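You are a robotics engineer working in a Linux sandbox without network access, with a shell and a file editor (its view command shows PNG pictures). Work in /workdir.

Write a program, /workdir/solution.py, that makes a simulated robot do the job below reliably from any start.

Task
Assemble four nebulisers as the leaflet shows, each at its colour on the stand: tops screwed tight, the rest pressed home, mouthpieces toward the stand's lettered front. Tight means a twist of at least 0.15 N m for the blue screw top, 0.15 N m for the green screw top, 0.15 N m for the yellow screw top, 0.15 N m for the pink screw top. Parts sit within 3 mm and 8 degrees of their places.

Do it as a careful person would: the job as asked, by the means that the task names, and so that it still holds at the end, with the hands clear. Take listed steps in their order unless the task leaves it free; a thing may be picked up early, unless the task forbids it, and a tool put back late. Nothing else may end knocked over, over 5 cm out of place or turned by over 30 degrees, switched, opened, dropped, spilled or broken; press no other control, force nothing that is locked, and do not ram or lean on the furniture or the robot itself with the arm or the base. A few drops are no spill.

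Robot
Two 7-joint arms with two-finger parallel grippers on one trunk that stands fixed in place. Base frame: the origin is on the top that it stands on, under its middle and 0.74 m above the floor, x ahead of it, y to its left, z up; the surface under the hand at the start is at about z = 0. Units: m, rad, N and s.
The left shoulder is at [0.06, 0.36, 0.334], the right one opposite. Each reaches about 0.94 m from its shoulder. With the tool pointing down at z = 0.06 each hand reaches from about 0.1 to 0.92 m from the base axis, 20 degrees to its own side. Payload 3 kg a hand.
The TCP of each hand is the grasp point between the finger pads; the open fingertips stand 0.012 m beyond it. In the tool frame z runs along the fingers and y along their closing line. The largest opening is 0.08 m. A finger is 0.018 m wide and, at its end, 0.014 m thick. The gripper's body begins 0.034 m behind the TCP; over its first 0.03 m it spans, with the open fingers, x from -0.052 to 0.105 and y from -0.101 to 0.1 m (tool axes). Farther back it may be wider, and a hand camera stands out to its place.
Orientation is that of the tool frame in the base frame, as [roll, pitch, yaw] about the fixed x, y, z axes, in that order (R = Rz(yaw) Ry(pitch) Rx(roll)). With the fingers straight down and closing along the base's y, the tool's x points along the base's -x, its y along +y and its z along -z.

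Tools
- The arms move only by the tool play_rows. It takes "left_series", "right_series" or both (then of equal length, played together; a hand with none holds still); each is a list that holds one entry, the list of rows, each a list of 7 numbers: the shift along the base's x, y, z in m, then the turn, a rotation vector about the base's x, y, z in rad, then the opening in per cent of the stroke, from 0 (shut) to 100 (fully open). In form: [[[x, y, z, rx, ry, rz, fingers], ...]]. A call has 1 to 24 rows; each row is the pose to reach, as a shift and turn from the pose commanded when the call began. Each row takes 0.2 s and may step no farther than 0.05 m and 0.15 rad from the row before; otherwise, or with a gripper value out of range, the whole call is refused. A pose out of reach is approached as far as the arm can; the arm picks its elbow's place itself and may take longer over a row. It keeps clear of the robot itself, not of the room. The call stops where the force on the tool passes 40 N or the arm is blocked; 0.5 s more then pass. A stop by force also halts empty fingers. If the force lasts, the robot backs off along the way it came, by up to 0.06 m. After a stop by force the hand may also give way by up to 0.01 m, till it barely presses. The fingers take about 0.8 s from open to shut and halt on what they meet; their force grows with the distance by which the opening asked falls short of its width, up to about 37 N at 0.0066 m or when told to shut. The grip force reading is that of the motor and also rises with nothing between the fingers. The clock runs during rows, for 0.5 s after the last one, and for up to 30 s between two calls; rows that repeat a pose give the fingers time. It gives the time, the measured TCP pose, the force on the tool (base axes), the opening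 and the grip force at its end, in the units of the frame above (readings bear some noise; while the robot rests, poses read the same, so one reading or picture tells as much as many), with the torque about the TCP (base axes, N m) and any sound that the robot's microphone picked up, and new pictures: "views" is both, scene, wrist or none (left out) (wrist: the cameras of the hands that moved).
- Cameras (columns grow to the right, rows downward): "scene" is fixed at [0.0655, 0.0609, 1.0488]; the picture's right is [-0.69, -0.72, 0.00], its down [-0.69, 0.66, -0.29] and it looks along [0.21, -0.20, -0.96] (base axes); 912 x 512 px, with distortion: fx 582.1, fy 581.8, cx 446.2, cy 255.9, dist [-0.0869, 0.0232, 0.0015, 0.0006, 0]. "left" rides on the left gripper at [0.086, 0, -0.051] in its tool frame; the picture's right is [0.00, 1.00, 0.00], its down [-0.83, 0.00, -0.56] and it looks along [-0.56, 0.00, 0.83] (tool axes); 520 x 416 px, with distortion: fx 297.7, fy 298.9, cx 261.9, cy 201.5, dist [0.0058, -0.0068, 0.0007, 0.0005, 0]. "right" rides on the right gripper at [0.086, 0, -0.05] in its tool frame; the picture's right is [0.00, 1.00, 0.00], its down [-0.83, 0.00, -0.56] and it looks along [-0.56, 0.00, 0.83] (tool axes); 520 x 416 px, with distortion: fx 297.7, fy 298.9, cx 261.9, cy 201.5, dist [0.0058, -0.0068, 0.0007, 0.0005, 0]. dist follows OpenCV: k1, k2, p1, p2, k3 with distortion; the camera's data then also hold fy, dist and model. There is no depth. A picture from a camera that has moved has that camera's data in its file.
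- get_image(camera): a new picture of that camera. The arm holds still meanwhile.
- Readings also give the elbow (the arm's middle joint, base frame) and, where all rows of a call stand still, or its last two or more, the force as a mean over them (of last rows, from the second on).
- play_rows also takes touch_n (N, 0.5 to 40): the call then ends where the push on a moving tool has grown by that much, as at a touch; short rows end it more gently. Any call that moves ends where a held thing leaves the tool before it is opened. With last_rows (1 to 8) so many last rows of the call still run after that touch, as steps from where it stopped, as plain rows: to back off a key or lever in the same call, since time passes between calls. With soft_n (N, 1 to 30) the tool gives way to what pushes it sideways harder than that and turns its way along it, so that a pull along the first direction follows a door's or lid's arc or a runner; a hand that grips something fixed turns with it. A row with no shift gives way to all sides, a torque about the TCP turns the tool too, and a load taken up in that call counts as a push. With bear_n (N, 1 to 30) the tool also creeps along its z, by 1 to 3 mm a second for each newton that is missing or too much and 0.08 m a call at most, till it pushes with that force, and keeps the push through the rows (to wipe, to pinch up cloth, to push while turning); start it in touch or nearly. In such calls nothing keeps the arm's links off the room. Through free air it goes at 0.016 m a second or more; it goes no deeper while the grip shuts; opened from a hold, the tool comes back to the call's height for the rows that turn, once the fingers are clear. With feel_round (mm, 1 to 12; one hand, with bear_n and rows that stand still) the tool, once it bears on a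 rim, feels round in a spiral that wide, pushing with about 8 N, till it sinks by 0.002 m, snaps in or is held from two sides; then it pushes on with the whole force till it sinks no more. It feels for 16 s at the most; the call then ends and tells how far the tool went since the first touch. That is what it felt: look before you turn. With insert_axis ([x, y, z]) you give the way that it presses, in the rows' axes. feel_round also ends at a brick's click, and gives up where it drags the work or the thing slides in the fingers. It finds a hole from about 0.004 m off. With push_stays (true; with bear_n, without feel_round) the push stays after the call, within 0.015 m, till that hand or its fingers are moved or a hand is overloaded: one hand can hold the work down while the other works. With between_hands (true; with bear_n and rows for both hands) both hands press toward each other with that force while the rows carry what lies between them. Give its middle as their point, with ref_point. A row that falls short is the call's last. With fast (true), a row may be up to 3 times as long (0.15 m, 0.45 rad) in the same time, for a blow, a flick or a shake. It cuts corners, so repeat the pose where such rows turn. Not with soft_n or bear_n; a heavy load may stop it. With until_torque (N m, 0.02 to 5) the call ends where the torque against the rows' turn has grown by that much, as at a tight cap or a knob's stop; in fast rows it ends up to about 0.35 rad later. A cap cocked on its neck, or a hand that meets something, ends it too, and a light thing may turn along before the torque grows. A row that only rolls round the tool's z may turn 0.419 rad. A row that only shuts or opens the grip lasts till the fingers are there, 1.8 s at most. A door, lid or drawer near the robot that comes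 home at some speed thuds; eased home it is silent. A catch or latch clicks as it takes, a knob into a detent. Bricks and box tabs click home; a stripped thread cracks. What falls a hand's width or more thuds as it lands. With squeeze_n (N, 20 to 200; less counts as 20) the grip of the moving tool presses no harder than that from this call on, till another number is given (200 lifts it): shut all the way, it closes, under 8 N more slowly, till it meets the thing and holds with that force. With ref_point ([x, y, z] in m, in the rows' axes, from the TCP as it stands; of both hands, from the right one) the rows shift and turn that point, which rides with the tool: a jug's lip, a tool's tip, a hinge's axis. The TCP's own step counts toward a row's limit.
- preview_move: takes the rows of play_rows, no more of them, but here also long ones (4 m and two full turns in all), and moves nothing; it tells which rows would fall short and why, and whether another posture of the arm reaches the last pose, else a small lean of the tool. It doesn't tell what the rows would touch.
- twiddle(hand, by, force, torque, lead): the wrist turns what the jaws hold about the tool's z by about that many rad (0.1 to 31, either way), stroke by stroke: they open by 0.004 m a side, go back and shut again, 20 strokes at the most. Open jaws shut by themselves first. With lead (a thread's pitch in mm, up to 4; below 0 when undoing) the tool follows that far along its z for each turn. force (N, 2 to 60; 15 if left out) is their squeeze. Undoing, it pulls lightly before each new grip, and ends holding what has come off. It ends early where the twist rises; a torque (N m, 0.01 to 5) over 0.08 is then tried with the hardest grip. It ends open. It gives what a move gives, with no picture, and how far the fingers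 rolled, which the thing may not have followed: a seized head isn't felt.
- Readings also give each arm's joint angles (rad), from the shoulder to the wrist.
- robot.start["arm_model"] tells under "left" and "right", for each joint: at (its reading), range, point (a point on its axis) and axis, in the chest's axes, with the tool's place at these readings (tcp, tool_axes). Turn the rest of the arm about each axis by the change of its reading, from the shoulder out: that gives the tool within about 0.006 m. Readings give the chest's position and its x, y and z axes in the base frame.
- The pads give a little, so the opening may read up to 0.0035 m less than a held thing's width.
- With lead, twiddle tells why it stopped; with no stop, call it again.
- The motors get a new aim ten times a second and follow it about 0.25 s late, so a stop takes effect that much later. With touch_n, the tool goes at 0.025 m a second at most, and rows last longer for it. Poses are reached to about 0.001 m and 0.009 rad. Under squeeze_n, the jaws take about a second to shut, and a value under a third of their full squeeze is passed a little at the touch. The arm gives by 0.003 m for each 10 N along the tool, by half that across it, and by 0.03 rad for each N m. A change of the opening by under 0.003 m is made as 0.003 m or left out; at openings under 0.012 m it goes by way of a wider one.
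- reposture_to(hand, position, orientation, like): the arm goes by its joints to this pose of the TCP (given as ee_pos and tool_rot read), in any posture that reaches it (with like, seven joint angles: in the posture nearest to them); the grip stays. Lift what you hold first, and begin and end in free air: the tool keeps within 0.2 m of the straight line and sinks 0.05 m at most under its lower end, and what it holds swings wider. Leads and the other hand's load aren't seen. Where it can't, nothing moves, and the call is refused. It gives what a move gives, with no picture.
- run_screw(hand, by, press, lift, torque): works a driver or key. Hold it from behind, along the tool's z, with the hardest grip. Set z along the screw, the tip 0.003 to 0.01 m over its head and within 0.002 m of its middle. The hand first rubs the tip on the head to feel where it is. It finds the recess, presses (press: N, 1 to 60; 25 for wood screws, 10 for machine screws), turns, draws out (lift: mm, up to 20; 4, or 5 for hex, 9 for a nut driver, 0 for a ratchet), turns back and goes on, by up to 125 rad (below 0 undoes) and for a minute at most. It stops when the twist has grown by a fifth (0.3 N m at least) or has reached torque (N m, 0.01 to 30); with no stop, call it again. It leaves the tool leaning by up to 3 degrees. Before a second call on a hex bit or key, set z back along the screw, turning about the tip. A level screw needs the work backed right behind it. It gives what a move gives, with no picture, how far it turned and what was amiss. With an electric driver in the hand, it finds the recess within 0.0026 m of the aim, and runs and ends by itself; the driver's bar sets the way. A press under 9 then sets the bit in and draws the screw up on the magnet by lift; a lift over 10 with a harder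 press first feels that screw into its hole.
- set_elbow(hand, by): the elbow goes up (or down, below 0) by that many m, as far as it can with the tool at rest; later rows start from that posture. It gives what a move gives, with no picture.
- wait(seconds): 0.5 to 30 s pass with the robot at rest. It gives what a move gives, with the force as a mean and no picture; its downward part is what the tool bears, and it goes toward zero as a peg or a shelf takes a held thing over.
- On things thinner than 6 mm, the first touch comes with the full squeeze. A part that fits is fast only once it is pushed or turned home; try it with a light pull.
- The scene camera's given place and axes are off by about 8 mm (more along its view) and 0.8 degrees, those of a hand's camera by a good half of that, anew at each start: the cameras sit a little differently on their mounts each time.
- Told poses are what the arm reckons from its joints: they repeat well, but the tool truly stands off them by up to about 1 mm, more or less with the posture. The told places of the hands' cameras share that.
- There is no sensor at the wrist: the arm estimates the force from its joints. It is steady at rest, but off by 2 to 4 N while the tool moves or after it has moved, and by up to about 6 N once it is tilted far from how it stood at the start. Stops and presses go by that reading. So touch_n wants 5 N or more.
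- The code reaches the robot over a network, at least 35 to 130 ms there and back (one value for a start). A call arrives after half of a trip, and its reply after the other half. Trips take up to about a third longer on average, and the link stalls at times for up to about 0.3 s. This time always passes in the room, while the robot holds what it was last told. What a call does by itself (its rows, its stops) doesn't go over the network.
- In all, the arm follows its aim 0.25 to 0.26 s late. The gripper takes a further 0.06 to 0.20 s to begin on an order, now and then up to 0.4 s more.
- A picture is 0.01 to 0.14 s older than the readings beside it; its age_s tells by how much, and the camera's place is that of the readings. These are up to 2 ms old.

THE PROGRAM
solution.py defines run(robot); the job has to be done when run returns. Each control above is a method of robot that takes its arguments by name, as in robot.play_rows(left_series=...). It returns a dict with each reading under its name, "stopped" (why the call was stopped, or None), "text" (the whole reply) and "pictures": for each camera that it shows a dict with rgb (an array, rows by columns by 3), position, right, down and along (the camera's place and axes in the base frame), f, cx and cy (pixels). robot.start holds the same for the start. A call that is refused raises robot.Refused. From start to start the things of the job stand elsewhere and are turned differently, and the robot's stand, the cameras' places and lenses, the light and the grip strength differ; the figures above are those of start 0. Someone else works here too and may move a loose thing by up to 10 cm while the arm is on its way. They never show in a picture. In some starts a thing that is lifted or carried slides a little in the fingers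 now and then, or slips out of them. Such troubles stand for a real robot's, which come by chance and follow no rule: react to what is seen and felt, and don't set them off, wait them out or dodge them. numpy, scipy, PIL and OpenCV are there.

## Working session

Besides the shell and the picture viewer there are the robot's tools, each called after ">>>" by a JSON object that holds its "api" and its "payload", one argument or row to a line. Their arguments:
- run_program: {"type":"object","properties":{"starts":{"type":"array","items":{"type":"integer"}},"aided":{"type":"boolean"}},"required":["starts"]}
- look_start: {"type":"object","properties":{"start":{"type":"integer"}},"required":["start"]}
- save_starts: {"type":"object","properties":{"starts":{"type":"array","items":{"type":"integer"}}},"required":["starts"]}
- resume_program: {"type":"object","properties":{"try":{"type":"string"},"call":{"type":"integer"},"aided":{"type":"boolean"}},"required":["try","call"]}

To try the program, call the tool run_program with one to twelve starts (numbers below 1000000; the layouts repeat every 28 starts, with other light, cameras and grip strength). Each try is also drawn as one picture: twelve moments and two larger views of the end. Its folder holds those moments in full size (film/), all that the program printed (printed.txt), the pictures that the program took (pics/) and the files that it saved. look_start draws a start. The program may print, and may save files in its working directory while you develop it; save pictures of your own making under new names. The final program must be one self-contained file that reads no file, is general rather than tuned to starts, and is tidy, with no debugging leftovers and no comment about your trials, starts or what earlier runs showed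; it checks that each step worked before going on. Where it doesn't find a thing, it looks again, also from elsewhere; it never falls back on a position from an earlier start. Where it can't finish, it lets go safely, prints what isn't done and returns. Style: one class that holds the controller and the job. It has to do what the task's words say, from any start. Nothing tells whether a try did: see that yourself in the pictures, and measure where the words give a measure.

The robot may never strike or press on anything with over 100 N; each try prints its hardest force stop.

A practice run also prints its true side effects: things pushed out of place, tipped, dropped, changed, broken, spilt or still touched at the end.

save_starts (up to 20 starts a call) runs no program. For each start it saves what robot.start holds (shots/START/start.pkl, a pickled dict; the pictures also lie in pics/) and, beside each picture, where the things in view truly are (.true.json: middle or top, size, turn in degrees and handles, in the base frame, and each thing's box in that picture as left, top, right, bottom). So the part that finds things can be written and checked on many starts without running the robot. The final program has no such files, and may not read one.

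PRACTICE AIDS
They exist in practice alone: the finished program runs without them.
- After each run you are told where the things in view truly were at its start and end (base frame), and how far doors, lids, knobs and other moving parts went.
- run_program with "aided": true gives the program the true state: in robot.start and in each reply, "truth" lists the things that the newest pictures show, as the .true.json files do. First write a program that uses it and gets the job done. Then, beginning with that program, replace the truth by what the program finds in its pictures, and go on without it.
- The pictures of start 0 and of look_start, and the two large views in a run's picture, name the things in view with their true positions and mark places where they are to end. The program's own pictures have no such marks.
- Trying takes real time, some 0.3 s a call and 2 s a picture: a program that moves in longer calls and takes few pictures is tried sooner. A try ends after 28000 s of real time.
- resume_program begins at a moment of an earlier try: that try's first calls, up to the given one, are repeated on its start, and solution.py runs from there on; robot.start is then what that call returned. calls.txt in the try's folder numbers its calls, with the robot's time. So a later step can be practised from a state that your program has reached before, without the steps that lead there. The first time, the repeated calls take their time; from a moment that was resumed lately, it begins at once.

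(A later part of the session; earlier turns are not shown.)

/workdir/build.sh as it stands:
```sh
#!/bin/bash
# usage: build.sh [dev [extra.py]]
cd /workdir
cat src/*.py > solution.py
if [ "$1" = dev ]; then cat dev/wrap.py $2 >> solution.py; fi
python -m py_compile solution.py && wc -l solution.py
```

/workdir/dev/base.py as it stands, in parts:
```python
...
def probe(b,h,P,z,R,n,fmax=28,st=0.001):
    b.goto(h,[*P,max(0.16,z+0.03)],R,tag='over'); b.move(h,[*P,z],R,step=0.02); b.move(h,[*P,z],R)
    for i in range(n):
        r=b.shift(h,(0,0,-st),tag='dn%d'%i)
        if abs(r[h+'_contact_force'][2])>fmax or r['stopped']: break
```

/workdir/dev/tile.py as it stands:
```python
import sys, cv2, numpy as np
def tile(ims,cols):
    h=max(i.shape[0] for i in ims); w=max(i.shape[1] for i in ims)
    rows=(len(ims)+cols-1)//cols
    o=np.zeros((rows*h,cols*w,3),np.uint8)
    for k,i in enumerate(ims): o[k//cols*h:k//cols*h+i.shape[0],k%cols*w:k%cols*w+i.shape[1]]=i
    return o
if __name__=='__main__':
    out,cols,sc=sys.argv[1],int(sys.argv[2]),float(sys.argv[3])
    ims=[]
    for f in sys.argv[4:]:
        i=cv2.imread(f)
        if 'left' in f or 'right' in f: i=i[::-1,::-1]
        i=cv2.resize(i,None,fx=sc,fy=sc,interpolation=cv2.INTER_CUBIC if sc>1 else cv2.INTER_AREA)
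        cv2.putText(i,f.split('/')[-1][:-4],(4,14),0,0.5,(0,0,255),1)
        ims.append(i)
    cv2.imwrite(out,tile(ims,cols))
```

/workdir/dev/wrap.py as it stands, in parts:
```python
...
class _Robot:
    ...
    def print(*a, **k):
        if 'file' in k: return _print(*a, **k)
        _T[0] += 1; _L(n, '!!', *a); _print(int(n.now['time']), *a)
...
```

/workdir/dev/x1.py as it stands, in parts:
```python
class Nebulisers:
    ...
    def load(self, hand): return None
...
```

```bash
cd /workdir && cat dev/off.py dev/wrap.py dev/ed.py dev/brief.sh; ls runs | tail -30; ls runs/038*; ls /tmp/*.py
```

```text
"""offline harness"""
import pickle, sys, glob, time, os
sys.path.insert(0,'/workdir/dev')
from tile import tile
def source():
    parts=sorted(glob.glob('/workdir/src/*.py'))
    s=''
    for f in parts:
        if os.path.basename(f).startswith('20_') and not os.path.exists('/workdir/src/10_init.py'):
            s+='''
class Nebulisers:
    def __init__(self, robot):
        self.robot, self.now, self.sounds, self.held = robot, robot.start, "", None
        self.limits = {h: np.array(robot.start["arm_model"][h]["range"]).T for h in SIDE}
        self.opening = {h: STROKE for h in SIDE}
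        self.rest = {h: np.array([-0.9, -0.35, 0, 2.5, 0, 1.0, -0.8]) for h in SIDE}
        self.casts = {h: [np.ones(3)] for h in SIDE}
        self.lens = {h: np.zeros(10) for h in SIDE}
        self.parts=[]; self.stand=None; self.fixtures=np.zeros((0,4))
'''
        s+=open(f).read()
    return s
open('/workdir/dev/_all.py','w').write(source())
exec(compile(source(),'/workdir/dev/_all.py','exec'))
np.set_printoptions(precision=2,suppress=True,linewidth=200)
class Fake:
    def __init__(s,start=1): s.start=pickle.load(open(f'/workdir/shots/{start}/start.pkl','rb'))
    def get_image(s,camera): return s.r
def mkview(n,hand,r):
    n.robot.r=r; n.now={**n.now,**r}; v=n.look(hand); v.rgb=r['pictures'][hand]['rgb']; return v
def draw(n,v,things,crop=None,sc=3,half=40,others=()):
    im=cv2.resize(np.ascontiguousarray(v.rgb[:,:,::-1]),None,fx=sc,fy=sc,interpolation=cv2.INTER_CUBIC)
    for t in things:
        _,sp,_,_=n.outline(v,t,n.covers(v,t,others))
        for u in (sp+.5)*sc-.5: cv2.circle(im,(int(round(u[0])),int(round(u[1]))),0 if sc<3 else 1,(0,0,255) if t.colour!='pink' else (0,255,255),-1)
    if crop is not None:
        c=n.project(v,crop)*sc
        im=cv2.getRectSubPix(im,(2*half*sc,2*half*sc),(float(round(c[0]))+.5,float(round(c[1]))+.5))
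    return np.ascontiguousarray(im[::-1,::-1])
import zlib
def logs(run):
    L=[pickle.load(open(f,'rb')) for f in sorted(glob.glob(f'/workdir/runs/{run}/log*.pkl'))]
    return [p for l in L for p in l[0]],L[-1][1]
def load(run,call=None):
    """controller state at the last fit_part start before call, and the run's pictures"""
    pics,lens=logs(run); S=pickle.load(open(f'/workdir/runs/{run}/states.pkl','rb'))
    n=Nebulisers(Fake(int(run.split('start')[1])%28)); n.lens=lens
    if call is not None:
        c=max(k for k in S if k<=call); vars(n).update(pickle.loads(zlib.decompress(S[c][0]))); n.now={**n.now,**S[c][1]}
    return n,{c:(h,r) for c,tag,h,r in pics}
def view(n,P,c): return mkview(n,*P[c])
def show(ims,out,cols=3):
    ims=list(ims)
    while len(ims)%cols: ims.append(ims[0]*0)
    cv2.imwrite('/workdir/dev/'+out,np.vstack([np.hstack(ims[i:i+cols]) for i in range(0,len(ims),cols)]))
def D(x): return '%s %s %s tilt %.1f yaw %.1f sc %.2f/%d' % (x.colour, x.kind, x.p * 1000, np.degrees(tilt_of(x)), np.degrees(np.arctan2(x.R[1, 0], x.R[0, 0])), getattr(x, 'score', 0), getattr(x, 'seen', 0))
def state(run,call):
    S=pickle.load(open(f'/workdir/runs/{run}/states.pkl','rb'))
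    n=Nebulisers(Fake(int(run.split('start')[1])%28))
    c=max(k for k in S if k<=call); vars(n).update(pickle.loads(zlib.decompress(S[c][0]))); n.now={**n.now,**S[c][1]}
    n.bumps=np.zeros((0,4))
    if n.bay.doubt>0.1: n.furnish(0.487,{0:-.14,7:-.048,13:-.042,25:-.04}.get(int(run.split('start')[1])%28,0.05),0.015)
    return n
def topview(n,marks=(),sc=900):
    im=np.full((int(.72*sc),int(1.5*sc),3),255,np.uint8)
    px=lambda p:(int((0.7-p[1])*sc),int((0.68-p[0])*sc))
    for g in GRID[n.level]: cv2.circle(im,px(g),1,(200,255,200),-1)
    for b in n.room(): cv2.circle(im,px(b),max(1,int(b[3]*sc)),(int(min(255,b[2]*1500)),0,0),1)
    for s in SHOULDER.values(): cv2.circle(im,px(s),int(.075*sc),(0,0,0),2)
    for m in marks: cv2.circle(im,px(m),5,(0,0,255),-1)
    return im
import json
from PIL import Image
def rawviews(run,lo,hi,n):
    out={}
    for f in sorted(glob.glob(f'/workdir/runs/{run}/pics/*.png')):
        c,h=os.path.basename(f)[:-4].split('_'); c=int(c)
        if h!='scene' and lo<=c<=hi:
            j=json.load(open(f[:-3]+'json')); j['rgb']=np.array(Image.open(f).convert('RGB'))
            A=np.stack([j[a] for a in('right','down','along')],1); u,_,vt=np.linalg.svd(A); A=u@vt
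            C=np.array([[0,1,0],[-.83,0,-.56],[-.56,0,.83]]).T; u,_,vt=np.linalg.svd(C); C=u@vt
            R=A@C.T; p=np.array(j['position'])-R@CAMERA_AT
            out[c]=mkview(n,h,{'pictures':{h:j},h+'_ee_pos':p,h+'_tool_rot':Rotation.from_matrix(R).as_euler('xyz'),h+'_grip_width':0.08})
    return out
def rawstate(run,seated):
    """controller calibrated from a run's raw pictures, and all its views"""
    n=Nebulisers(Fake(int(run.split('start')[1])%28))
    V=rawviews(run,1,9999,n); first=[V[c] for c in sorted(V)][:22]
    n.stand=n.find_stand(first[:10]); n.find_leaflet(first[:10])
    for h in SIDE:
        vs=[v for v in first if v.hand==h]
        for reach in (0.014,0.002):
            s=n.fit(vs,n.stand,[0.01,0.01,0.0003,0,0,0.05],reach,rounds=8,shake=SHAKE,lens=True); n.stand=moved(s,np.append(s.p[:2],SLAB_TOP),s.R)
    n.seated=STEPS[:seated]
    return n,V


# ---- DEV WRAPPER ----
import pickle as _pk, zlib as _z, base64 as _b, time as _tm, traceback as _tb
np.set_printoptions(precision=1, suppress=True, linewidth=220)
_F = open('trace.txt', 'w'); _S = {}; _H = []; _STOP = 99; _T = [0]; _MAXT = 12; _END = _tm.time() + 5400
def _L(n, *a):
    print('%4d %6.1f' % (n.robot.count, n.now['time']), *a, file=_F, flush=True)
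class _Robot:
    def __init__(s, r): s.r = r; s.start = r.start; s.Refused = r.Refused; s.count = 0; s.pics = []; s.truth = {}; s.chunk = 0
    def flush(s): _pk.dump((s.pics, s.n.lens), open('log%02d.pkl' % s.chunk, 'wb')); s.pics = []; s.chunk += 1
    def __getattr__(s, name):
        def f(**k):
            try:
                out = getattr(s.r, name)(**k)
            except s.Refused as e:
                print('%4d' % s.count, '      REFUSED', name, k.get('hand'), np.round(k.get('position', 0), 3).tolist(), np.round(k.get('like', 0), 2).tolist(), 'from', np.round(s.n.joints(k.get('hand', 'left')), 2).tolist(), str(e)[:260], file=_F, flush=True)
                raise
            s.count += 1
            if name == 'reposture_to' and abs(np.array(out[k['hand'] + '_joint angles']) - k['like']).max() > 0.35:
                print('%4d' % s.count, '      other posture', np.round(k['like'], 2).tolist(), np.round(out[k['hand'] + '_joint angles'], 2).tolist(), file=_F, flush=True)
            if name == 'get_image':
                s.pics.append((s.count, s.n.tag, k['camera'], {**{a: b for a, b in s.n.now.items() if a not in ('pictures', 'truth', 'text')}, **out}))
                s.truth = out.get('truth', [])
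                if len(s.pics) == 40: s.flush()
            elif out.get('stopped') or out.get('heard') or name == 'twiddle' or 'bear_n' in k:
                h = k.get('hand') or [x for x in SIDE if x + '_series' in k][0] if name != 'wait' else s.n.hands()[0]
                print('%4d %6.1f' % (s.count, out['time']), '   >', name, h[0], [x for x in k if x not in ('hand', 'views', 'position', 'like', 'orientation', 'insert_axis') and 'series' not in x][:2], np.array(out[h + '_ee_pos']) * 1000, 'F', out[h + '_contact_force'], 'w', out[h + '_grip_width'], 'q7 %.2f' % out[h + '_joint angles'][6],
                      {x: str(out[x]).replace('the force on the tool changed by as much as was asked', 'touch')[:90].split('; the comm')[0] for x in out if out[x] and not any(x.startswith(y) for y in ('left', 'right', 'chest', 'text', 'pictures', 'truth', 'time', 'stops so', 'stopped ('))}, file=_F, flush=True)
            return out
        return f
def _d(x):
    if isinstance(x, Record):
        if hasattr(x, 'take'): return 'way %s %s(%d) %s lean %.2f cost %.1f+%.1f take %s put %s lean %.2f tilt %.0f %s' % (x.part.colour, x.part.kind, np.degrees(tilt_of(x.part)), x.held.hand, x.held.lean, x.take.cost, x.put.cost, x.take.p * 1000, x.put.p * 1000, np.arccos(min(1, -x.put.R[2, 2])) * np.sign(x.put.R[2, 0]), np.degrees(np.arccos(np.clip((x.put.R @ x.held.R)[2, 2], -1, 1))), x.goals.func.__name__[:4])
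        if hasattr(x, 'kind'): return '%s %s %s tilt %.1f yaw %.1f sc %.2f/%d' % (x.colour, x.kind, x.p * 1000, np.degrees(tilt_of(x)), np.degrees(np.arctan2(x.R[1, 0], x.R[0, 0])), getattr(x, 'score', 0), getattr(x, 'seen', 0))
        return '.'
    if isinstance(x, (list, tuple, partial)) : return '.'
    return str(x)
def _truth(n, r):
    return ['truth-est %s z %s yaw %s tilt %s' % ((q['centre'] - middle_of(r)) * 1000, q['foot_top_z'], q['yaw'], q['tilt']) for q in n.robot.truth if length(middle_of(r) - q['centre']) < 0.015]
def _wrap(name):
    g = getattr(Nebulisers, name)
    def f(n, *a, **k):
        if name == 'advance' or (name == 'prepare' and n.chores and any(tilt_of(p) > 0.3 or n.hemmed_in(p) for p in n.parts)):
            _pk.dump(_S, open('states.pkl', 'wb'))
            if len(n.seated) >= _STOP or _T[0] > _MAXT or _tm.time() > _END: raise KeyboardInterrupt
            n.tag = ' '.join(a) or 'prepare'; _L(n, '==', n.tag)
            _S[n.robot.count] = _z.compress(_pk.dumps({k: v for k, v in vars(n).items() if k not in ('robot', 'now', '_last')})), {k: v for k, v in n.now.items() if k not in ('pictures', 'truth', 'text')}
        if name == 'take_stock': n.tag = 'stock'
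        if name == 'grip' and n.tag == 'prepare': _L(n, '  ', _d(a[0]))
        t = _tm.process_time()
        try: r = g(n, *a, **k)
        except RuntimeError:
            if name in ('refit', 'judge'):
                _L(n, '  ', name, 'FAILED', _d(n._last), 'truth', [(q['name'], q['centre'], q['tilt']) for q in n.robot.truth if length(middle_of(n._last) - q['centre']) < 0.03])
            raise
        t = _tm.process_time() - t
        if name == 'fit': n._last = r; return r
        if name == 'take_stock':
            _L(n, 'stock cpu %.0f' % t, _d(n.stand), 'bay %.3f %.3f' % (n.bay.x, n.bay.y), 'missing', n.missing(), ' '.join('%s%s:%.2f%s' % (p.colour[0], p.kind[:3], p.score, '(%d)' % np.degrees(tilt_of(p)) if tilt_of(p) > 0.05 else '') for p in n.parts))
        elif name == 'route':
            if r is None: _L(n, '   no route', a[0], np.round(n.joints(a[0]), 2).tolist(), np.round(a[1], 2).tolist())
        elif name == 'in_hand':
            v = a[0]; loc = lambda x: (x - v.p) @ v.R * 1000; c = n.carried()
            px = length(n.project(v, skin_of(c)[:, :3]) - n.project(v, skin_of(r)[:, :3])).max()
            tr = [(loc(np.array(q['centre'])), q['tilt']) for q in n.robot.truth if length(middle_of(c) - q['centre']) < 0.015]
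            _L(n, '  in_hand px %.1f sc %.2f/%d' % (px, r.score, r.seen), 'mid', loc(middle_of(c)), '->', loc(middle_of(r)), 'tilt %.1f -> %.1f' % (np.degrees(tilt_of(c)), np.degrees(tilt_of(r))), 'truth', *tr[:1])
            _H.append((n.robot.count, Record(**vars(n.held)), tr))
        elif name == 'sight_stand': _L(n, ' ', name, r, _d(n.stand))
        elif name == 'insert': _L(n, ' ', name, r, 'proud %.1f' % (1000 * n.proud(a[0])))
        elif name == 'press': _L(n, ' ', name, r, 'proud %.1f' % (1000 * n.proud(n.held.kind)))
        elif name == 'grip': _L(n, ' ', name, r, _d(n.held) if r else '', 'w %.4f' % n.width(a[0].held.hand))
        elif name == 'find_parts':
            if r: _L(n, '  doubts', [np.round(x * 1000).astype(int).tolist() for x in r], [_d(p) for p in n.parts if tilt_of(p) > 0.05 or p.score < 0.66])
        elif name == 'refit': _L(n, '  refit off %.1f' % (1000 * r), _d(moved(n._last, a[1].p, a[1].R)), *_truth(n, a[1]))
        elif name == 'judge': _L(n, '  judge', _d(n._last), 'off', (n._last.p - n.place_of(*a[:2]).p) * 1000, *_truth(n, n._last))
        elif name not in ('advance', 'prepare'): _L(n, ' ', name, _d(r), 'cpu %.0f' % t if t > 3 else '')
        return r
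    setattr(Nebulisers, name, f)
for _m in ('fit', 'route', 'advance', 'take_stock', 'best_way', 'refit', 'in_hand', 'grip', 'sight_stand', 'insert', 'press', 'resists', 'tighten', 'judge', 'find_parts', 'regain_stand', 'put_aside', 'set_down', 'prepare'):
    if hasattr(Nebulisers, _m): _wrap(_m)
_print = print
def run(robot):
    global print
    r = _Robot(robot); n = Nebulisers(r); r.n = n; n.tag = ''
    def print(*a, **k):
        if 'file' in k: return _print(*a, **k)
        _T[0] += 1; _L(n, '!!', *a); _print(int(n.now['time']), *a)
    try:
        _setup(n); vars(n).setdefault('chores', 8)
        n.work()
    except KeyboardInterrupt:
        pass
    except Exception:
        _L(n, _tb.format_exc()); _print(_tb.format_exc()[-600:])
    finally:
        r.flush(); _pk.dump(_S, open('states.pkl', 'wb')); _pk.dump(_H, open('held.pkl', 'wb'))
def _setup(n): pass
def sub(f,a,b,cnt=1):
    f='/workdir/src/'+f if not f.startswith('/') else f
    s=open(f).read(); assert a in s,(f,a); assert cnt==0 or s.count(a)==1,('ambiguous',f,a); open(f,'w').write(s.replace(a,b))
def between(f,a,b,new):
    f='/workdir/src/'+f
    s=open(f).read(); i=s.index(a); j=s.index(b,i+1) if b else len(s); open(f,'w').write(s[:i]+new+s[j:])
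#!/bin/bash
# usage: brief.sh RUN FROM TO
awk -v a=$2 -v b=$3 '$1>=a && $1<=b' /workdir/runs/$1/trace.txt | grep -v "sight_stand\|set_down None\|other posture\|prepare True\|prepare False\|twiddle" | sed -E 's/stock cpu ([0-9]+) None stand.*missing (\[[^]]*\]).*( [a-z]{4}:[0-9.]+\([0-9]+\))?/stock cpu \1 missing \2/; s/ +/ /g; s/\{.stopped.: .stopped in row [0-9]+ \([a-z]+ hand\): ([a-z ]+).*/\1/' | cut -c1-${4:-200}
035_start29
035_start30
035_start31
035_start32
035_start33
035_start34
035_start35
035_start36
035_start37
035_start38
035_start39
036_start28
036_start29
036_start30
036_start31
036_start32
036_start33
037_start30
037_start31
037_start32
037_start33
037_start34
037_start37
037_start38
037_start43
037_start44
037_start45
037_start46
037_start49
038_start31
calls.txt
film.png
held.pkl
log00.pkl
printed.txt
probe.pkl
solution.py
states.pkl
trace.txt
/tmp/a.py
/tmp/b.py
/tmp/cases.py
/tmp/e.py
/tmp/e1.py
/tmp/ed1.py
/tmp/extra.py
/tmp/probe.py
/tmp/t1.py
/tmp/t10.py
/tmp/t11.py
/tmp/t12.py
/tmp/t13.py
/tmp/t14.py
/tmp/t15.py
/tmp/t2.py
/tmp/t3.py
/tmp/t4.py
/tmp/t5.py
/tmp/t6.py
/tmp/t7.py
/tmp/t8.py
/tmp/t9.py
```

```bash
cd /workdir && cat /tmp/probe.py; echo ------; cat /tmp/cases.py; ls -t /tmp/*.py | head -5; ls runs/036_start28; python - <<'E'
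import pickle
p=pickle.load(open('/workdir/runs/038_start31/probe.pkl','rb'))
print(type(p),len(p)); print(p[0] if isinstance(p,list) else list(p.items())[0])
E
```

```text
def _work(n):
    n.wake()
    for h in n.hands(): n.travel(h, n.rest[h])
    out = []; t0 = _tm.time(); hand = 'right'; room = n.room()
    q, c = n.postures(hand, np.array([0.25, -0.55, 0.2]), DOWN, room); n.travel(hand, q[c.argmin()])
    n.fingers(hand, 0.025)
    cone = np.array([0.097, -0.459, 0.0]); radial = np.arctan2(-0.099, 0.037)
    for lean, by, (back, z) in product((0.6, 0.75, 0.9, 1.05, 1.2, 1.35, -0.45, -0.6, -0.75), (-0.9, -0.6, -0.3, 0, 0.3, 0.6, 0.9), ((0, 0.038), (0.005, 0.033), (0.009, 0.034), (0.02, 0.038))):
        R = tool(radial + by + np.pi * (lean < 0), lean)
        p = cone + z * UP - back * R[:, 2]
        q = n.solutions(hand, p, R)
        if not len(q): continue
        own = n.own_gap(hand, q).max()
        here, turned = n.pose(hand)
        try: rep = n.robot.r.preview_move(**{hand + '_series': [[list(map(float, p - here)) + list(map(float, rotvec(R @ turned.T))) + [31.0]]]})['text']
        except n.robot.Refused as e: rep = 'REFUSED ' + str(e)
        out.append((lean, by, back, hand, p, R, own, rep))
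        _pk.dump(out, open('probe.pkl', 'wb'))
Nebulisers.work = _work
------
exec(open('/workdir/dev/off.py').read())
CASES=[('034_start47',(389,422),(0.262,-0.379)),('034_start47',(461,492),(0.262,-0.379)),('034_start47',(550,582),(0.262,-0.379)),
('034_start51',(553,586),(0.30,-0.385)),('034_start51',(632,663),(0.30,-0.385)),
('034_start33',(516,548),(0.124,-0.143)),('034_start33',(590,622),(0.124,-0.143)),('034_start33',(675,706),(0.124,-0.143)),
('034_start37',(432,465),(0.195,0.031)),('034_start37',(542,575),(0.195,0.031)),('034_start37',(617,647),(0.195,0.031)),
('034_start48',(379,413),(0.309,-0.506))]
def case(i):
    run,(lo,hi),at=CASES[i]
    n=Nebulisers(Fake(int(run.split('start')[1])%28)); r=n.robot
    vars(n).update(pickle.load(open(f'/workdir/dev/cal_{run}.pkl','rb'))); n.robot=r
    return n,list(rawviews(run,lo,hi,n).values()),at
/tmp/a.py
/tmp/probe.py
/tmp/e.py
/tmp/ed1.py
/tmp/e1.py
calls.txt
film.png
held.pkl
log00.pkl
printed.txt
probe.pkl
solution.py
states.pkl
trace.txt
<class 'list'> 242
(0.6, -0.9, 0, 'right', array([ 0.097, -0.459,  0.038]), array([[ 0.42598776,  0.85650493,  0.29143391],
       [ 0.70690403, -0.51613884,  0.48361906],
       [ 0.56464247,  0.        , -0.82533561]]), np.float64(-0.032021316862408666), 'right hand would fall short: row 1 (row 1: joint 2, 4 at its end (1 is at the shoulder); short by 0.141 m and 1.239 rad; no clear posture reaches the last pose from here)')
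```

```bash
cd /workdir && cat src/30_fit.py src/40_find.py src/50_survey.py
```

```text
    # ---- Pictures ----

    def look(self, hand):
        """Take a picture with a hand's camera and split it into one signal for each colour."""
        picture = self.robot.get_image(camera=hand)["pictures"][hand]
        rgb = np.asarray(picture["rgb"], np.float32)
        dull = rgb[::4, ::4].reshape(-1, 3)
        dull = dull[(np.ptp(dull, axis=1) < 0.25 * dull.max(1)) & (dull.min(1) > 35) & (dull.max(1) < 245)]
        if len(dull) > 500:
            self.casts[hand].append(np.median(dull / dull.mean(1, keepdims=True), axis=0))
        rgb = cv2.GaussianBlur(rgb / np.median(self.casts[hand], axis=0).astype(np.float32), (0, 0), 0.7)
        red, green, blue = cv2.split(rgb)
        chroma = (red - (green + blue) / 2 + 0.866j * (green - blue)).astype(np.complex64)
        signals, masks = {"white": rgb.mean(2)}, {}
        for colour, hue in HUES.items():
            own = chroma * np.complex64(np.exp(-1j * np.radians(hue)))
            signals[colour] = np.maximum(0, own.real - 0.9 * abs(own.imag))
            masks[colour] = ndimage.binary_fill_holes((own.real > 0.14 * rgb.max(2) + 4)
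                                                      & (abs(own.imag) < 0.4 * own.real))
        tint = chroma / (rgb.max(2) + 15)
        p, R = self.pose(hand)
        left, _, right = np.linalg.svd(np.stack([picture[axis] for axis in ("right", "down", "along")], 1))
        return Record(hand=hand, p=p, R=R, opening=self.width(hand), signals=signals, masks=masks,
                      tint=tint, at=np.array(picture["position"]), axes=left @ right,
                      focus=np.array([picture["f"], picture.get("fy", picture["f"])]),
                      middle=np.array([picture["cx"], picture["cy"]]), dist=picture.get("dist", np.zeros(5)),
                      held=[self.carried()] if self.held else [])

    def eye(self, view):
        """The calibrated place and axes of the camera that took a view."""
        lens = self.lens[view.hand]
        return view.at + view.axes @ lens[:3], view.axes @ spin(lens[3:6])

    def project(self, view, points):
        """Pixels (column, row) of points; those behind the camera land far outside."""
        at, axes = self.eye(view)
        lens = self.lens[view.hand]
        seen = (points - at) @ axes
        x, y = np.moveaxis(np.clip(seen[..., :2] / np.maximum(seen[..., 2:], 1e-4), -2, 2), -1, 0)
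        k1, k2, p1, p2 = view.dist[:4]
        square = x * x + y * y
        gain = 1 + k1 * square + k2 * square ** 2 + 2 * (p1 * y + p2 * x)
        bent = np.stack([x * gain + p2 * square, y * gain + p1 * square], -1)
        return bent * view.focus * (1 + lens[6]) + view.middle + lens[7:9]

    def in_sight(self, view, points, pixels, border=3):
        """Which points lie in the picture and aren't behind the fingers."""
        size = view.signals["white"].shape[::-1]
        clear = ((pixels > border) & (pixels < np.subtract(size, border + 1))).all(-1)
        low = clear & (pixels[:, 1] > 0.62 * size[1])
        start = (self.eye(view)[0] - view.p) @ view.R
        ray = (points[low] - view.p) @ view.R - start
        middle, half = self.hand_boxes(view.opening + 0.0045)
        half = half + 0.002
        sides = (np.stack([middle - half, middle + half])[:, None, -6:] - start) / (ray[:, None] + 1e-12)
        enter, leave = sides.min(0).max(-1), sides.max(0).min(-1)
        clear[low] = ~((enter < leave) & (enter < 0.99)).any(-1)
        return clear

    @staticmethod
    def sample(image, pixels):
        return ndimage.map_coordinates(image, [pixels[..., 1], pixels[..., 0]], order=1, mode="nearest")

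    # ---- Fitting outlines ----

    def pieces(self, thing):
        """A thing's convex pieces with their colours; the stand has its labels and what is seated."""
        if thing.kind != "stand":
            return [(thing.colour, piece) for piece in SHAPES[thing.kind]]
        found = list(zip(COLOURS, SHAPES["stand"]))
        for kind, colour in self.seated:
            if kind != "cone":
                found += [(colour, piece + PEGS[colour] + (SEATS[kind] - SLAB_TOP) * UP) for piece in SHAPES[kind]]
        return found

    def hulls(self, view, thing):
        """For each piece of a thing that shows: its colour, and its outline in space and in the picture."""
        found = []
        for colour, piece in self.pieces(thing):
            points = piece @ thing.R.T + thing.p
            pixels = self.project(view, points)
            corners = cv2.convexHull(pixels.astype(np.float32), returnPoints=False)[:, 0]
            if len(corners) > 2 and (abs(pixels - view.middle) < view.middle).all(1).any():
                found.append((colour, points[corners], pixels[corners]))
        return found

    @staticmethod
    def beyond(pixels, hull):
        """How far pixels lie outside a convex outline; negative inside."""
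        if not ((pixels > hull.min(0) - 1) & (pixels < hull.max(0) + 1)).all(1).any():
            return np.ones(len(pixels))
        side = np.roll(hull, -1, 0) - hull
        normal = side[:, ::-1] * [1, -1] / (length(side)[:, None] + 1e-9)
        return (pixels @ normal.T - (hull * normal).sum(1)).max(1)

    def covers(self, view, thing, others):
        """Outlines of the pieces of other things that may hide a thing or merge with it."""
        at = self.eye(view)[0]
        depth = np.inf if thing.kind == "stand" else length(middle_of(thing) - at)
        return [hull for other in [*others, *view.held] if other is not thing
                for colour, points, hull in self.hulls(view, other)
                if colour == thing.colour or length(points.mean(0) - at) < depth]

    def outline(self, view, thing, covers=()):
        """Visible points along a thing's outline: places, pixels, outward normals and colours."""
        hulls = self.hulls(view, thing)
        found, colours = [np.zeros((0, 7))], []
        for colour, points, pixels in hulls:
            if thing.colour not in (None, colour):
                continue
            side = np.roll(pixels, -1, 0) - pixels
            ends = np.cumsum(length(side))
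            along = np.arange(1, ends[-1], max(2, ends[-1] / 120))
            k = np.searchsorted(ends, along)
            share = 1 - (ends[k] - along) / length(side[k])
            places = points[k] + share[:, None] * (points[(k + 1) % len(points)] - points[k])
            spots = self.project(view, places)
            normals = side[k, ::-1] * [1, -1] / length(side[k])[:, None]
            keep = self.in_sight(view, places, spots)
            for _, _, hull in hulls:
                if hull is not pixels:
                    keep &= self.beyond(spots + 0.4 * normals, hull) > 0
            for hull in covers:
                keep &= (self.beyond(spots, hull) > 0.5) & (self.beyond(spots + 2 * normals, hull) > 0.5)
            found.append(np.column_stack([places, spots, normals])[keep])
            colours += [colour] * keep.sum()
        found = np.vstack(found)
        return found[:, :3], found[:, 3:5], found[:, 5:], np.array(colours)

    def edges(self, view, spots, normals, colours, reach):
        """How far out along each normal an edge of the right colour lies, and whether there is one."""
        steps = np.arange(-reach - 2, reach + 2.01, 0.5)
        lines = spots[:, None] + normals[:, None] * steps[:, None]
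        values = np.zeros(lines.shape[:2])
        for colour in set(colours):
            values[colours == colour] = self.sample(view.signals[colour], lines[colours == colour])
        inner, outer = values[:, :-4], values[:, 4:]
        if "white" in set(colours):
            drop = np.maximum(inner - outer, 0.6 * (outer - inner))
        else:
            drop = (inner - outer) * np.clip(1.3 - 1.3 * outer / (inner + 1), 0.1, 1) ** (reach > 2.5)
        peaks = (drop[:, 1:-1] >= drop[:, :-2]) & (drop[:, 1:-1] > drop[:, 2:])
        steps = steps[2:-2]
        liking = np.sqrt(np.maximum(drop[:, 1:-1], 0)) * peaks / (1 + (steps[1:-1] / (reach + 1)) ** 2)
        best = liking.argmax(1) + 1
        strength = drop[np.arange(len(drop)), best]
        weight = np.maximum(0, drop - 0.6 * strength[:, None]) * (abs(steps - steps[best][:, None]) < 1.6)
        return (weight @ steps) / (weight.sum(1) + 1e-9), (liking.max(1) > 0) & (strength > 4)

    def fit(self, views, thing, play, reach, others=(), axes=np.eye(3), rounds=6, swell=0.3, shake=0.0, lens=False):
        """A copy of a thing moved onto its edges in the views, with the share of them that agree.

        play is how far it may shift and turn about the axes, reach how far off it may be, swell by how
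        many pixels all its edges may be biased, and shake how far each view may have been from its told
        place. With lens, the camera is calibrated as well.
        """
        fitted, views = Record(**vars(thing)), [Record(**vars(view)) for view in views]
        covers = [self.covers(view, thing, others) for view in views]
        hand = views[0].hand
        slack = 1e-9 + np.concatenate([play, LENS_PLAY if lens else [0] * 9 + [swell], [shake] * 3 * len(views)])
        state = np.zeros(len(slack))
        if lens:
            state[6:16] = self.lens[hand]
        for share in np.clip(np.linspace(1, -0.4, rounds), 0, 1) ** 1.5:
            slopes, misses, weights, agreed = [], [], [], []
            for i, view in enumerate(views):
                places, spots, normals, colours = self.outline(view, fitted, covers[i])
                at, camera = self.eye(view)
                seen = (places - at) @ camera
                span = float(np.clip(np.round(share * reach * view.focus[0] / length(fitted.p - at)), 2, 24))
                miss, found = self.edges(view, spots, normals, colours, span)
                miss = miss - self.lens[view.hand][9] - (0 if lens else state[15])
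                flat = normals * view.focus / seen[:, 2:]
                pull = np.column_stack([flat, -(flat * seen[:, :2]).sum(1) / seen[:, 2]])
                push = pull @ camera.T
                slope = np.zeros((len(miss), len(slack)))
                slope[:, :16] = np.column_stack([
                    push @ axes, np.cross(places - fitted.p, push) @ axes, -pull, np.cross(pull, seen),
                    (normals * (spots - view.middle)).sum(1), normals, np.ones(len(miss))])
                slope[:, 16 + 3 * i:19 + 3 * i] = -push
                slopes.append(slope * slack)
                misses.append(miss)
                weights.append(found / (1 + (miss / (0.35 * span)) ** 2) ** 2)
                agreed.append(found & (abs(miss) < np.maximum(1, 0.0005 * view.focus[0] / seen[:, 2])))
            slopes, misses, weights = np.vstack(slopes), np.concatenate(misses), np.concatenate(weights)
            step = slack * np.linalg.solve(slopes.T * weights @ slopes + np.eye(len(slack)),
                                           slopes.T @ (weights * misses) - state / slack)
            state += step
            fitted.p, fitted.R = fitted.p + axes @ step[:3], spin(axes @ step[3:6]) @ fitted.R
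            if lens:
                self.lens[hand] = state[6:16].copy()
            for view, shift in zip(views, step[16:].reshape(-1, 3)):
                view.at = view.at + shift
        fitted.seen = sum(map(len, agreed))
        fitted.score = sum(map(np.sum, agreed)) / (fitted.seen + 5)
        return fitted

    # ---- Finding things ----

    def plan(self, views, images, height):
        """Images of the views laid on a level plane; nan where a view doesn't show a cell."""
        points = (GRID + height * UP).reshape(-1, 3)
        layers = np.full((len(views), len(points)), np.nan, np.float32)
        for layer, view, image in zip(layers, views, images):
            near = np.flatnonzero(length(points - view.at) < 0.6)
            pixels = self.project(view, points[near])
            shown = self.in_sight(view, points[near], pixels)
            column, row = np.round(pixels[shown]).astype(int).T
            layer[near[shown]] = image[row, column]
        return layers.reshape((len(views),) + GRID.shape[:2])

    def consensus(self, views, images, height):
        """The mean of the images on a level plane, played down where few views show a cell."""
        layers = self.plan(views, images, height)
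        return np.nansum(layers, 0) / (np.isfinite(layers).sum(0) + 0.5)

    def hidden(self, view):
        """An image that is nan where known things show, and zero elsewhere."""
        image = np.zeros(view.signals["white"].shape, np.uint8)
        for thing in self.things():
            for _, _, hull in self.hulls(view, thing):
                cv2.fillConvexPoly(image, np.round(hull).astype(np.int32), 1)
        return np.where(cv2.dilate(image, np.ones((7, 7))), np.nan, 0)

    @staticmethod
    def peaks(score, least, most, apart):
        """The places of the highest peaks on the grid."""
        cells = np.argwhere((score == ndimage.maximum_filter(score, 3)) & (score > least))
        spots = []
        for i, j in sorted(cells, key=lambda cell: -score[tuple(cell)]):
            if len(spots) < most and all(length(GRID[i, j] - spot) > apart for spot in spots):
                spots.append(GRID[i, j])
        return spots

    def labels(self, view):
        """Colours and places of the patches in a view that have about a label's size."""
        at, axes = self.eye(view)
        found = []
        for colour in COLOURS:
            _, _, stats, middles = cv2.connectedComponentsWithStats(view.masks[colour].astype(np.uint8))
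            for area, pixel in zip(stats[1:, 4], middles[1:]):
                ray = axes @ np.append((pixel - view.middle) / view.focus, 1)
                depth = (SLAB_TOP - at[2]) / ray[2]
                if depth > 0 and 0.00015 < area * depth ** 2 / view.focus.prod() / -ray[2] < 0.0008:
                    found.append((colour, at + depth * ray))
        return found

    def find_stand(self, views):
        """The stand as pairs of its labels suggest it and all its edges confirm it, or None."""
        guesses = []
        for view in views:
            for (one, here), (other, there) in combinations(self.labels(view), 2):
                apart = (PEGS[other] - PEGS[one])[0]
                if one != other and abs(length(there - here) - abs(apart)) < 0.012:
                    along = (there - here) / apart
                    R = turn("z", np.arctan2(along[1], along[0]))
                    p = (here + there - R @ (label(one) + label(other)).mean(0)) / 2
                    guess = Record(kind="stand", colour=None, p=p, R=R)
                    guesses.append(self.fit([view], guess, [0.01, 0.01, 0.01, 0, 0, 0.1], 0.006))
        best = max(guesses, key=lambda guess: guess.score ** 3 * guess.seen, default=None)
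        return moved(best, np.append(best.p[:2], SLAB_TOP), best.R) if best and best.score > 0.55 else None

    def find_leaflet(self, views):
        """Find the leaflet by its lower edge and corners, where the bright paper meets the darker table."""
< truncated lines 266-288 >
...n free & ((x < self.bay.x + 0.01) | (abs(y - self.bay.y) > LEAFLET_WIDTH / 2 + self.bay.doubt))

    def find_clutter(self, views):
        """Find the trays' rims, coloured things that are no parts, and level places."""
        free = self.open_cells()
        known = [self.hidden(view) for view in views]
        slopes = [abs(self.slope(view)) / (view.signals["white"] + 40) for view in views]
        rough = self.consensus(views, [np.minimum(1, slope / 0.5) + gone for slope, gone in zip(slopes, known)], 0.01)
        rims = np.zeros(rough.shape, np.uint8)
        lines = cv2.HoughLinesP(((rough > 0.5) & free).astype(np.uint8), 1, np.pi / 360, 30, None, 40, 6)
        for line in [] if lines is None else lines[:, 0].tolist():
            cv2.line(rims, line[:2], line[2:], 1)
        found = [balls(GRID[rims > 0] + 0.011 * UP, 0.001)[::2]]
        tinted = [(abs(view.tint) > 0.22) + gone for view, gone in zip(views, known)]
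        heap = free
        for height in (0.01, 0.028, 0.045):
            heap = ndimage.binary_opening(heap & (self.consensus(views, tinted, height) > 0.6), np.ones((7, 7)))
            found.append(balls(GRID[::4, ::4][heap[::4, ::4]] + height * UP, 0.005))
        self.clutter = np.vstack(found)
        plain = [(slope < 0.2) & (abs(view.tint) < 0.09) for view, slope in zip(views, slopes)]
        plain = ndimage.binary_closing(self.consensus(views, plain, 0.002) > 0.62) & (rims == 0) & free
        self.level = ndimage.distance_transform_edt(plain) * CELL > 0.028

    @staticmethod
    def slope(view):
        return cv2.Sobel(view.signals["white"], -1, 1, 0) + 1j * cv2.Sobel(view.signals["white"], -1, 0, 1)

    def grain(self, view):
        """The colourless edges of a view, as complex numbers that turn twice as fast as the edges do."""
        slope = self.slope(view)
        return slope ** 2 / (abs(slope) ** 2 + 400) * (abs(view.tint) < 0.15)

    def rings(self, view, radius, height):
        """How much each pixel of a view from above looks like the middle of a colourless ring."""
        grain = self.grain(view)
        radius *= view.focus[0] / (view.at[2] - height)
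        steps = np.arange(-int(radius) - 2, int(radius) + 3)
        spokes = steps + 1j * steps[:, None]
        ring = np.exp(-(abs(spokes) - radius) ** 2)
        ring = ring / ring.sum() * np.exp(2j * np.angle(spokes))
        return cv2.dilate(cv2.filter2D(grain.real, -1, ring.real) + cv2.filter2D(grain.imag, -1, ring.imag), None)

    def rods(self, view):
        """How much each pixel of a view from above looks like the middle of a lying cone, and not like a rim."""
        grain, steps, scores = self.grain(view), np.arange(-40, 41) * view.at[2] / view.focus[0], []
        for heading in np.exp(-1j * YAWS[:12]):
            spots = (steps + 1j * steps[:, None]) * heading
            along, across = abs(spots.real), abs(spots.imag)
            lines = np.exp(-((across - 0.007) / 0.0015) ** 2)
            sides, onward = lines * (along < 0.014), lines * (abs(along - 0.033) < 0.009)
            ends = np.exp(-((along - 0.0195) / 0.002) ** 2) * (across < 0.005)
            lengthwise = -(grain * heading ** 2).real
            scores.append(cv2.filter2D(lengthwise, -1, sides / sides.sum() - 0.6 * ends / ends.sum())
                          - cv2.filter2D(np.maximum(lengthwise, 0), -1, onward / onward.sum()))
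        return cv2.dilate(np.max(scores, axis=0), None)

    def candidates(self, views, colour, fallen):
        """The places where parts of a colour may stand, or lie if fallen."""
        def seen(images, height):
            return self.consensus(views, [image + self.hidden(view) for view, image in zip(views, images)], height)

        free = self.open_cells()
        if colour != "white":
            score = seen([view.masks[colour] for view in views], 0.016)
            return self.peaks(ndimage.gaussian_filter(score, 2) * free, 0.4, 8, 0.025)
        if fallen:
            rods = [self.rods(view) for view in views]
            score = np.where(self.on_slab(GRID), seen(rods, SLAB_TOP + 0.009), seen(rods, 0.011))
            return self.peaks(score * free, 0.5, 6, 0.015)
        score = sum(seen([self.rings(view, radius, height) for view in views], height)
                    for radius, height in ((0.0063, 0.038), (0.0107, 0.004)))
        return self.peaks(score * free, 0.5, 10, 0.015)

    def on_slab(self, points, margin=0.0):
        return (abs((points - self.stand.p) @ self.stand.R)[..., :2] < SLAB_HALF + margin).all(-1)

    def ground(self, spot):
        """The spot on the stand's slab, or else between the table's top and a tray's floor."""
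        return np.append(spot[:2], SLAB_TOP if self.on_slab(spot) else 0.75 * TRAY_FLOOR)

    def headings(self, views, part, spot):
        """A part turned to each heading round a spot, and shifted so as to cover its colour if it has one."""
        turns, shifts = turn("z", YAWS), np.tile(spot, (len(YAWS), 1))
        if part.colour != "white":
            near = spot + lattice((-0.012, 0.012, 7), (-0.012, 0.012, 7), (0, 0, 1))
            points = ((skin_of(part)[::5, :3] - spot) @ turns.swapaxes(1, 2))[:, None] + near[:, None]
            cover = sum(self.sample(view.masks[part.colour].astype(np.float32), self.project(view, points)).mean(-1)
                        for view in views)
            shifts = near[cover.argmax(1)]
        return [moved(part, shift + R @ (part.p - spot), R @ part.R) for shift, R in zip(shifts, turns)]

    def guesses(self, views, kind, colour, spot, fallen):
        """The best fit of a part at a spot, upright or in its other ways of resting."""
        spot = self.ground(spot)
        views = [view for view in views if self.in_sight(view, spot[None], self.project(view, spot[None]), 8)[0]]
        views = sorted(views, key=lambda view: length(view.at - spot))[:5]
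        if len(views) < 2:
            return []
        fits = []
        for tilt, roll in np.radians(RESTS[kind]) if fallen else [(0, 0)]:
            part = resting(kind, colour, spot, turn("y", tilt) @ turn("z", roll))
            turning = kind == "mouthpiece" or np.sin(tilt) > 0.1
            if turning:
                starts = [(start, 0.006) for start in self.headings(views, part, spot)]
            else:
                starts = ([(moved(part, part.p + 0.005 * side, part.R), 0.008) for side in CIRCLE[::8]]
                          + [(moved(part, part.p + by * UP, part.R), 0.003) for by in (-0.003, 0.001)])
            fits += [self.fit(views[:3], start, [0.01, 0.01, 0.001, 0, 0, 0.5 * turning], reach, rounds=4)
                     for start, reach in starts]
        play = [0.005, 0.005, 0.003, 0.2 * fallen, 0.2 * fallen, 0.2 * (fallen or kind == "mouthpiece")]
        for keep, reach, others in ((3 + 2 * fallen, 0.003 + 0.003 * fallen, ()), (1, 0.003, self.things())):
            fits = [self.fit(views, guess, play, reach, others, shake=SHAKE)
                    for guess in sorted(fits, key=lambda guess: -guess.score)[:keep]]
        best = fits[0]
        sunk = spot[2] - skin_of(best)[:, 2].min()
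        best.p = best.p + sunk * UP
        return [best] if abs(sunk) < 0.008 else []

    def sort_ends(self, views, part):
        """Turn a cup round if its mouth, dark between a bright nozzle and rim, shows where its foot was thought."""
        axis, tall, evidence = part.R[:, 2], 2 * MIDDLES["cup"][2], 0
        rings = np.multiply.outer([0.0008, 0.007, 0.011, 0.016], CIRCLE @ part.R.T).reshape(-1, 3)
        for view, (end, side) in product(views, ((part.p, -1), (part.p + tall * axis, 1))):
            facing = side * axis @ (view.at - end) / length(view.at - end)
            pixels = self.project(view, end + rings)
            if facing > 0.15 and self.in_sight(view, end + rings, pixels).all():
                nozzle, *inside, rim = np.log(self.sample(view.signals["white"], pixels) + 5).reshape(4, -1)
                evidence += side * facing * (nozzle.mean() + np.median(rim) - 2 * np.percentile(inside, 25) - 0.8)
        if part.kind == "cup" and evidence < -0.1:
            part.p, part.R = part.p + tall * axis, part.R @ turn("x", np.pi)

    def missing(self):
        """Kinds and colours of the parts that are neither seated nor found."""
        wanted = [(kind, "white" if kind == "cone" else colour) for kind, colour in STEPS
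                  if (kind, colour) not in self.seated]
        for part in self.parts:
            if (part.kind, part.colour) in wanted:
                wanted.remove((part.kind, part.colour))
        return wanted

    def find_parts(self, views, close=()):
        """Find the loose parts anew, first those that stand; return the spots that want a closer look."""
        self.parts, doubts, every = [], [], [*views, *close]
        due = self.place_of(*STEPS[len(self.seated)])
        for colours in (COLOURS, ["white"]):
            for fallen, least in ((False, 0.6), (True, 0.5)):
                fits = []
                for colour in colours:
                    kinds = sorted({kind for kind, own in self.missing() if own == colour})
                    for spot in self.candidates(views, colour, fallen) if kinds else []:
                        for kind in kinds:
                            fits += self.guesses(every, kind, colour, spot, False)
                            fits += self.guesses(every, kind, colour, spot, True) if fallen else []
                    if fallen and colour == due.colour and due.kind in kinds:
                        fit = self.fit(every, due, [0.002, 0.002, 0.006, 0.1, 0.1, 0], 0.008, self.things(), shake=SHAKE)
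                        fits += [fit] if fit.p[2] > due.p[2] - 0.004 else []
                limit = len(doubts) + 2 + sum(colour in colours for _, colour in self.missing())
                for fit in sorted(fits, key=lambda fit: -fit.score):
                    middle = middle_of(fit)
                    taken = (fit.score > least and (fit.kind, fit.colour) in self.missing()
                             and all(length(middle - middle_of(part)) > 0.02 for part in self.parts))
                    if taken:
                        self.sort_ends(every, fit)
                        self.parts.append(fit)
                    unsure = fit.score > 0.3 if fallen else taken and fit.score < 0.66
                    if unsure and len(doubts) < limit and all(length(middle - spot) > 0.04 for spot in doubts):
                        doubts.append(middle)
        return doubts

    # ---- Looking round ----

    @staticmethod
    def aim(target, distance, yaw, pitch=0.0):
        """The pose in which a hand's camera faces a target; a pitch of zero looks straight down."""
        R = tool(yaw, CAMERA_LEAN - pitch)
        return target - R @ (distance * turn("y", -CAMERA_LEAN)[:, 2] + CAMERA_AT), R

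    def visit(self, hand, poses):
        """A list of the view from the handiest of the poses, or an empty one."""
        room = self.room()
        ways = [self.chain(hand, [pose], room) for pose in poses if self.hand_gap(*pose, STROKE, room) > 0.015]
        for _, q in sorted(ways, key=lambda way: way[0])[:3]:
            if q is not None and self.travel(hand, q):
                return [self.look(hand)]
        return []

    def hands(self):
        """Both hands, the one that isn't resting first."""
        return sorted(SIDE, key=lambda hand: -length(self.joints(hand) - self.rest[hand]))

    def inspect(self, target, distance=0.22, hands=None):
        """Views of a point from three sides, by the nearer hand if it can."""
        views = []
        for hand in hands or sorted(SIDE, key=lambda hand: length(target - SHOULDER[hand])):
            for away, pitch in ((distance, 0.08 / distance), (distance, -0.3), (1.4 * distance, 0.8)):
                for side in YAWS[::8]:
                    if len(views) < 3:
                        views += self.visit(hand, [self.aim(target, away, side + by, pitch)
                                                   for by in (0, 0.3, -0.3, 0.6, -0.6)])
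        return views

    def survey(self, shift, height):
        """Views of the whole table from above."""
        views = []
        for hand in self.hands():
            self.fingers(hand, STROKE)
            for x, y in ((0.3, 0.02), (0.42, 0.22), (0.38, 0.46), (0.22, 0.48), (0.22, 0.22)):
                target = np.array([x + shift[0], (y + shift[1]) * SIDE[hand] - 0.05, 0])
                views += self.visit(hand, [self.aim(target, height, yaw) for yaw in YAWS[::2]])
        return views

    def calibrate(self, hand, views):
        """Calibrate a hand's camera on the stand's labels, seen from all round."""
        views = [view for view in views if view.hand == hand]
        heading = rotvec(self.stand.R)[2]
        for yaw in heading + YAWS[::6]:
            views += self.visit(hand, [(self.stand.p + 0.11 * UP, tool(yaw + by)) for by in (0.3, -0.3, 0)])
        for yaw in heading + YAWS[6::12]:
            views += self.visit(hand, [self.aim(self.stand.p, 0.22, yaw + by) for by in (0, -0.5, 0.5)])
        for reach in (0.014, 0.002):
            stand = self.fit(views, self.stand, [0.01, 0.01, 0.0003, 0, 0, 0.05], reach, rounds=8, shake=SHAKE, lens=True)
            self.stand = moved(stand, np.append(stand.p[:2], SLAB_TOP), stand.R)
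        if self.stand.score < 0.85:
            self.lens[hand] = np.zeros(10)
            raise RuntimeError("the stand's labels don't agree between the views")

    def regain_stand(self, hand):
        """Find the stand again from farther off."""
        views = self.inspect(self.stand.p, 0.38, [hand])
        stand = self.find_stand(views)
        if stand is None:
            raise RuntimeError("the stand is not to be seen")
        self.stand = self.fit(views, stand, [0.01, 0.01, 0.0003, 0, 0, 0.05], 0.006)

    def take_stock(self):
        """Find the stand and the parts, looking again from elsewhere for what is missing."""
        views, close = [], []
        for shift, height in (((0, 0), 0.36), ((-0.07, 0.12), 0.32), ((0.05, -0.1), 0.3)):
            views += self.survey(shift, height)
            stand = self.find_stand(views)
            if stand is None:
                continue
            self.stand = stand
            self.find_leaflet(views)
            for hand in self.hands():
                if not self.lens[hand].any():
                    self.calibrate(hand, views)
            self.stand = self.fit(views, self.stand, [0.01, 0.01, 0.0003, 0, 0, 0.05], 0.006)
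            doubts = self.find_parts(views, close)
            self.find_clutter(views)
            if doubts:
                close += [view for spot in doubts for view in self.inspect(spot)]
                self.find_parts(views, close)
                self.find_clutter(views)
            self.stale = False
            if not self.missing() and self.bay.doubt < 0.1:
                return
        if self.stale:
            raise RuntimeError("the stand is not to be seen")
```

```bash
cd /workdir && ./build.sh && cp -r src dev/src_037 && cat /tmp/a.py | head -60; python - <<'E'
import pickle,collections,re
p=pickle.load(open('/workdir/runs/036_start28/probe.pkl','rb'))
print(len(p)); print(p[0])
p=pickle.load(open('/workdir/runs/038_start31/probe.pkl','rb'))
c=collections.Counter(re.sub(r'[-0-9.]+','#',x[-1]) for x in p)
for k,v in c.most_common(): print(v,k)
E
```

```text
1696 solution.py
exec(open('/workdir/dev/off.py').read())
from scipy.optimize import minimize
np.set_printoptions(precision=1)
A=[(x[0],x[1],x[2],x[4],1) for f in sorted(glob.glob('/workdir/runs/036_start*/probe.pkl')) for x in pickle.load(open(f,'rb'))]
A+=[(x[3],x[4],x[5],x[7],2) for x in pickle.load(open('/workdir/runs/038_start31/probe.pkl','rb'))]
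n=Nebulisers(Fake(1)); rows=[]
for h,p,R,txt,src in A:
    q=n.solutions(h,p,R); root,middle,end,gr=n.links(h,q)
    oth=np.vstack(n.links(OTHER[h],n.rest[OTHER[h]]))
    ap=(length(end[:,:,None,:3]-root[:,None,:,:3])-end[...,3:]-root[:,None,:,3]).min((1,2))-0.033
    mv=np.concatenate([middle,end],1)
    arm=np.minimum.reduce([ap,ball_gaps(np.concatenate([mv,gr],1),MAST)-0.007,ball_gaps(mv,oth)-0.035]).max()
    base=SHOULDER['left' if p[1]>0 else 'right']
    if arm>0.008: rows.append((p-base*[1,1,0],R,('every row' in txt) or ('another posture' in txt),src,p[1]>0))
p=np.array([r[0] for r in rows]); R=np.array([r[1] for r in rows]); ok=np.array([r[2] for r in rows]); src=np.array([r[3] for r in rows])
print(len(ok),ok.mean())
Z=np.array([.024,.084,.144,.204,.264]); RR=np.array([.075,.068,.06,.06,.06])
def gap(B,rr=RR):
    c=p[:,None]+np.einsum('nij,kj->nki',R,B[:,:3])
    return (length(c[:,:,None]-Z[:,None]*UP)-B[:,3:]-rr).min((1,2))-0.033
def ball(x):
    rs,rm,rc,rb,d,rn=x[:6]/1000
    return np.array([[0,-.075,-.065,rs],[0,.075,-.065,rs],[0,-.025,-.065,rm],[0,.025,-.065,rm],[.088,0,-.062,rc],[-.035,0,-.065,rb],[0,0,-d,rn]])
def loss(x,free):
    g=gap(ball(x),RR+(x[6:11]/1000 if free else 0))/0.002
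    return np.sum(np.minimum(np.logaddexp(0,np.where(ok,-g,g)),4)*np.where(src==2,2,1))+(0.02*(x[6:]**2).sum() if free else 0)
def rep(x,free=False):
    g=gap(ball(x),RR+(x[6:11]/1000 if free else 0)); print(x,'loss %.0f'%loss(x,free),'wrong',[int(((g>0)!=ok)[src==s].sum()) for s in (1,2)],'false ok>2mm',int(((g>.002)&~ok).sum()),'missed',int(((g<.002)&ok).sum()))
rep(np.array([34,34,22,25,5,20.]))
for x0 in ([34,34,22,25,40,38.],[34,34,15,25,25,30.]):
    r=minimize(loss,x0,args=(False,),method='Powell'); rep(r.x)
    r=minimize(loss,np.append(r.x,np.zeros(5)),args=(True,),method='Powell'); rep(r.x,True)
260
('left', array([0.24977529, 0.26384808, 0.07      ]), array([[ 0.64671794,  0.69581744,  0.31240038],
       [ 0.6265468 , -0.71821869,  0.30265661],
       [ 0.43496553,  0.        , -0.9004471 ]]), np.float64(0.0049176460771244435), 'left hand would fall short: row 1 (row 1: joint 2, 4 at its end (1 is at the shoulder); short by 0.049 m and 0.698 rad; no clear posture reaches the last pose from here; it does with the tool turned by [-0.175, 0.192, 0.0] rad about the base axes)', {'left': array([-0.028, -0.607,  0.674,  2.934,  0.527,  0.782,  0.161]), 'right': array([-0.888, -0.621, -0.01 ,  2.702, -0.007,  1.056, -0.794])})
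71 right hand would fall short: row # (row #: joint #, # at its end (# is at the shoulder); short by # m and # rad; no clear posture reaches the last pose from here)
47 right hand would fall short: row # (row #: the arm would meet the robot's body; short by # m and # rad; no clear posture reaches the last pose from here; it does with the tool turned by [#, #, #] rad about the base axes)
42 right hand would fall short: row # (row #: the arm would meet the robot's body; short by # m and # rad; no clear posture reaches the last pose from here)
42 every row is in reach
32 right hand would fall short: row # (row #: joint #, # at its end (# is at the shoulder); short by # m and # rad; no clear posture reaches the last pose from here; it does with the tool turned by [#, #, #] rad about the base axes)
8 right hand would fall short: row # (row #: joint #, # at its end (# is at the shoulder); short by # m and # rad; another posture of the arm reaches the last pose)
```

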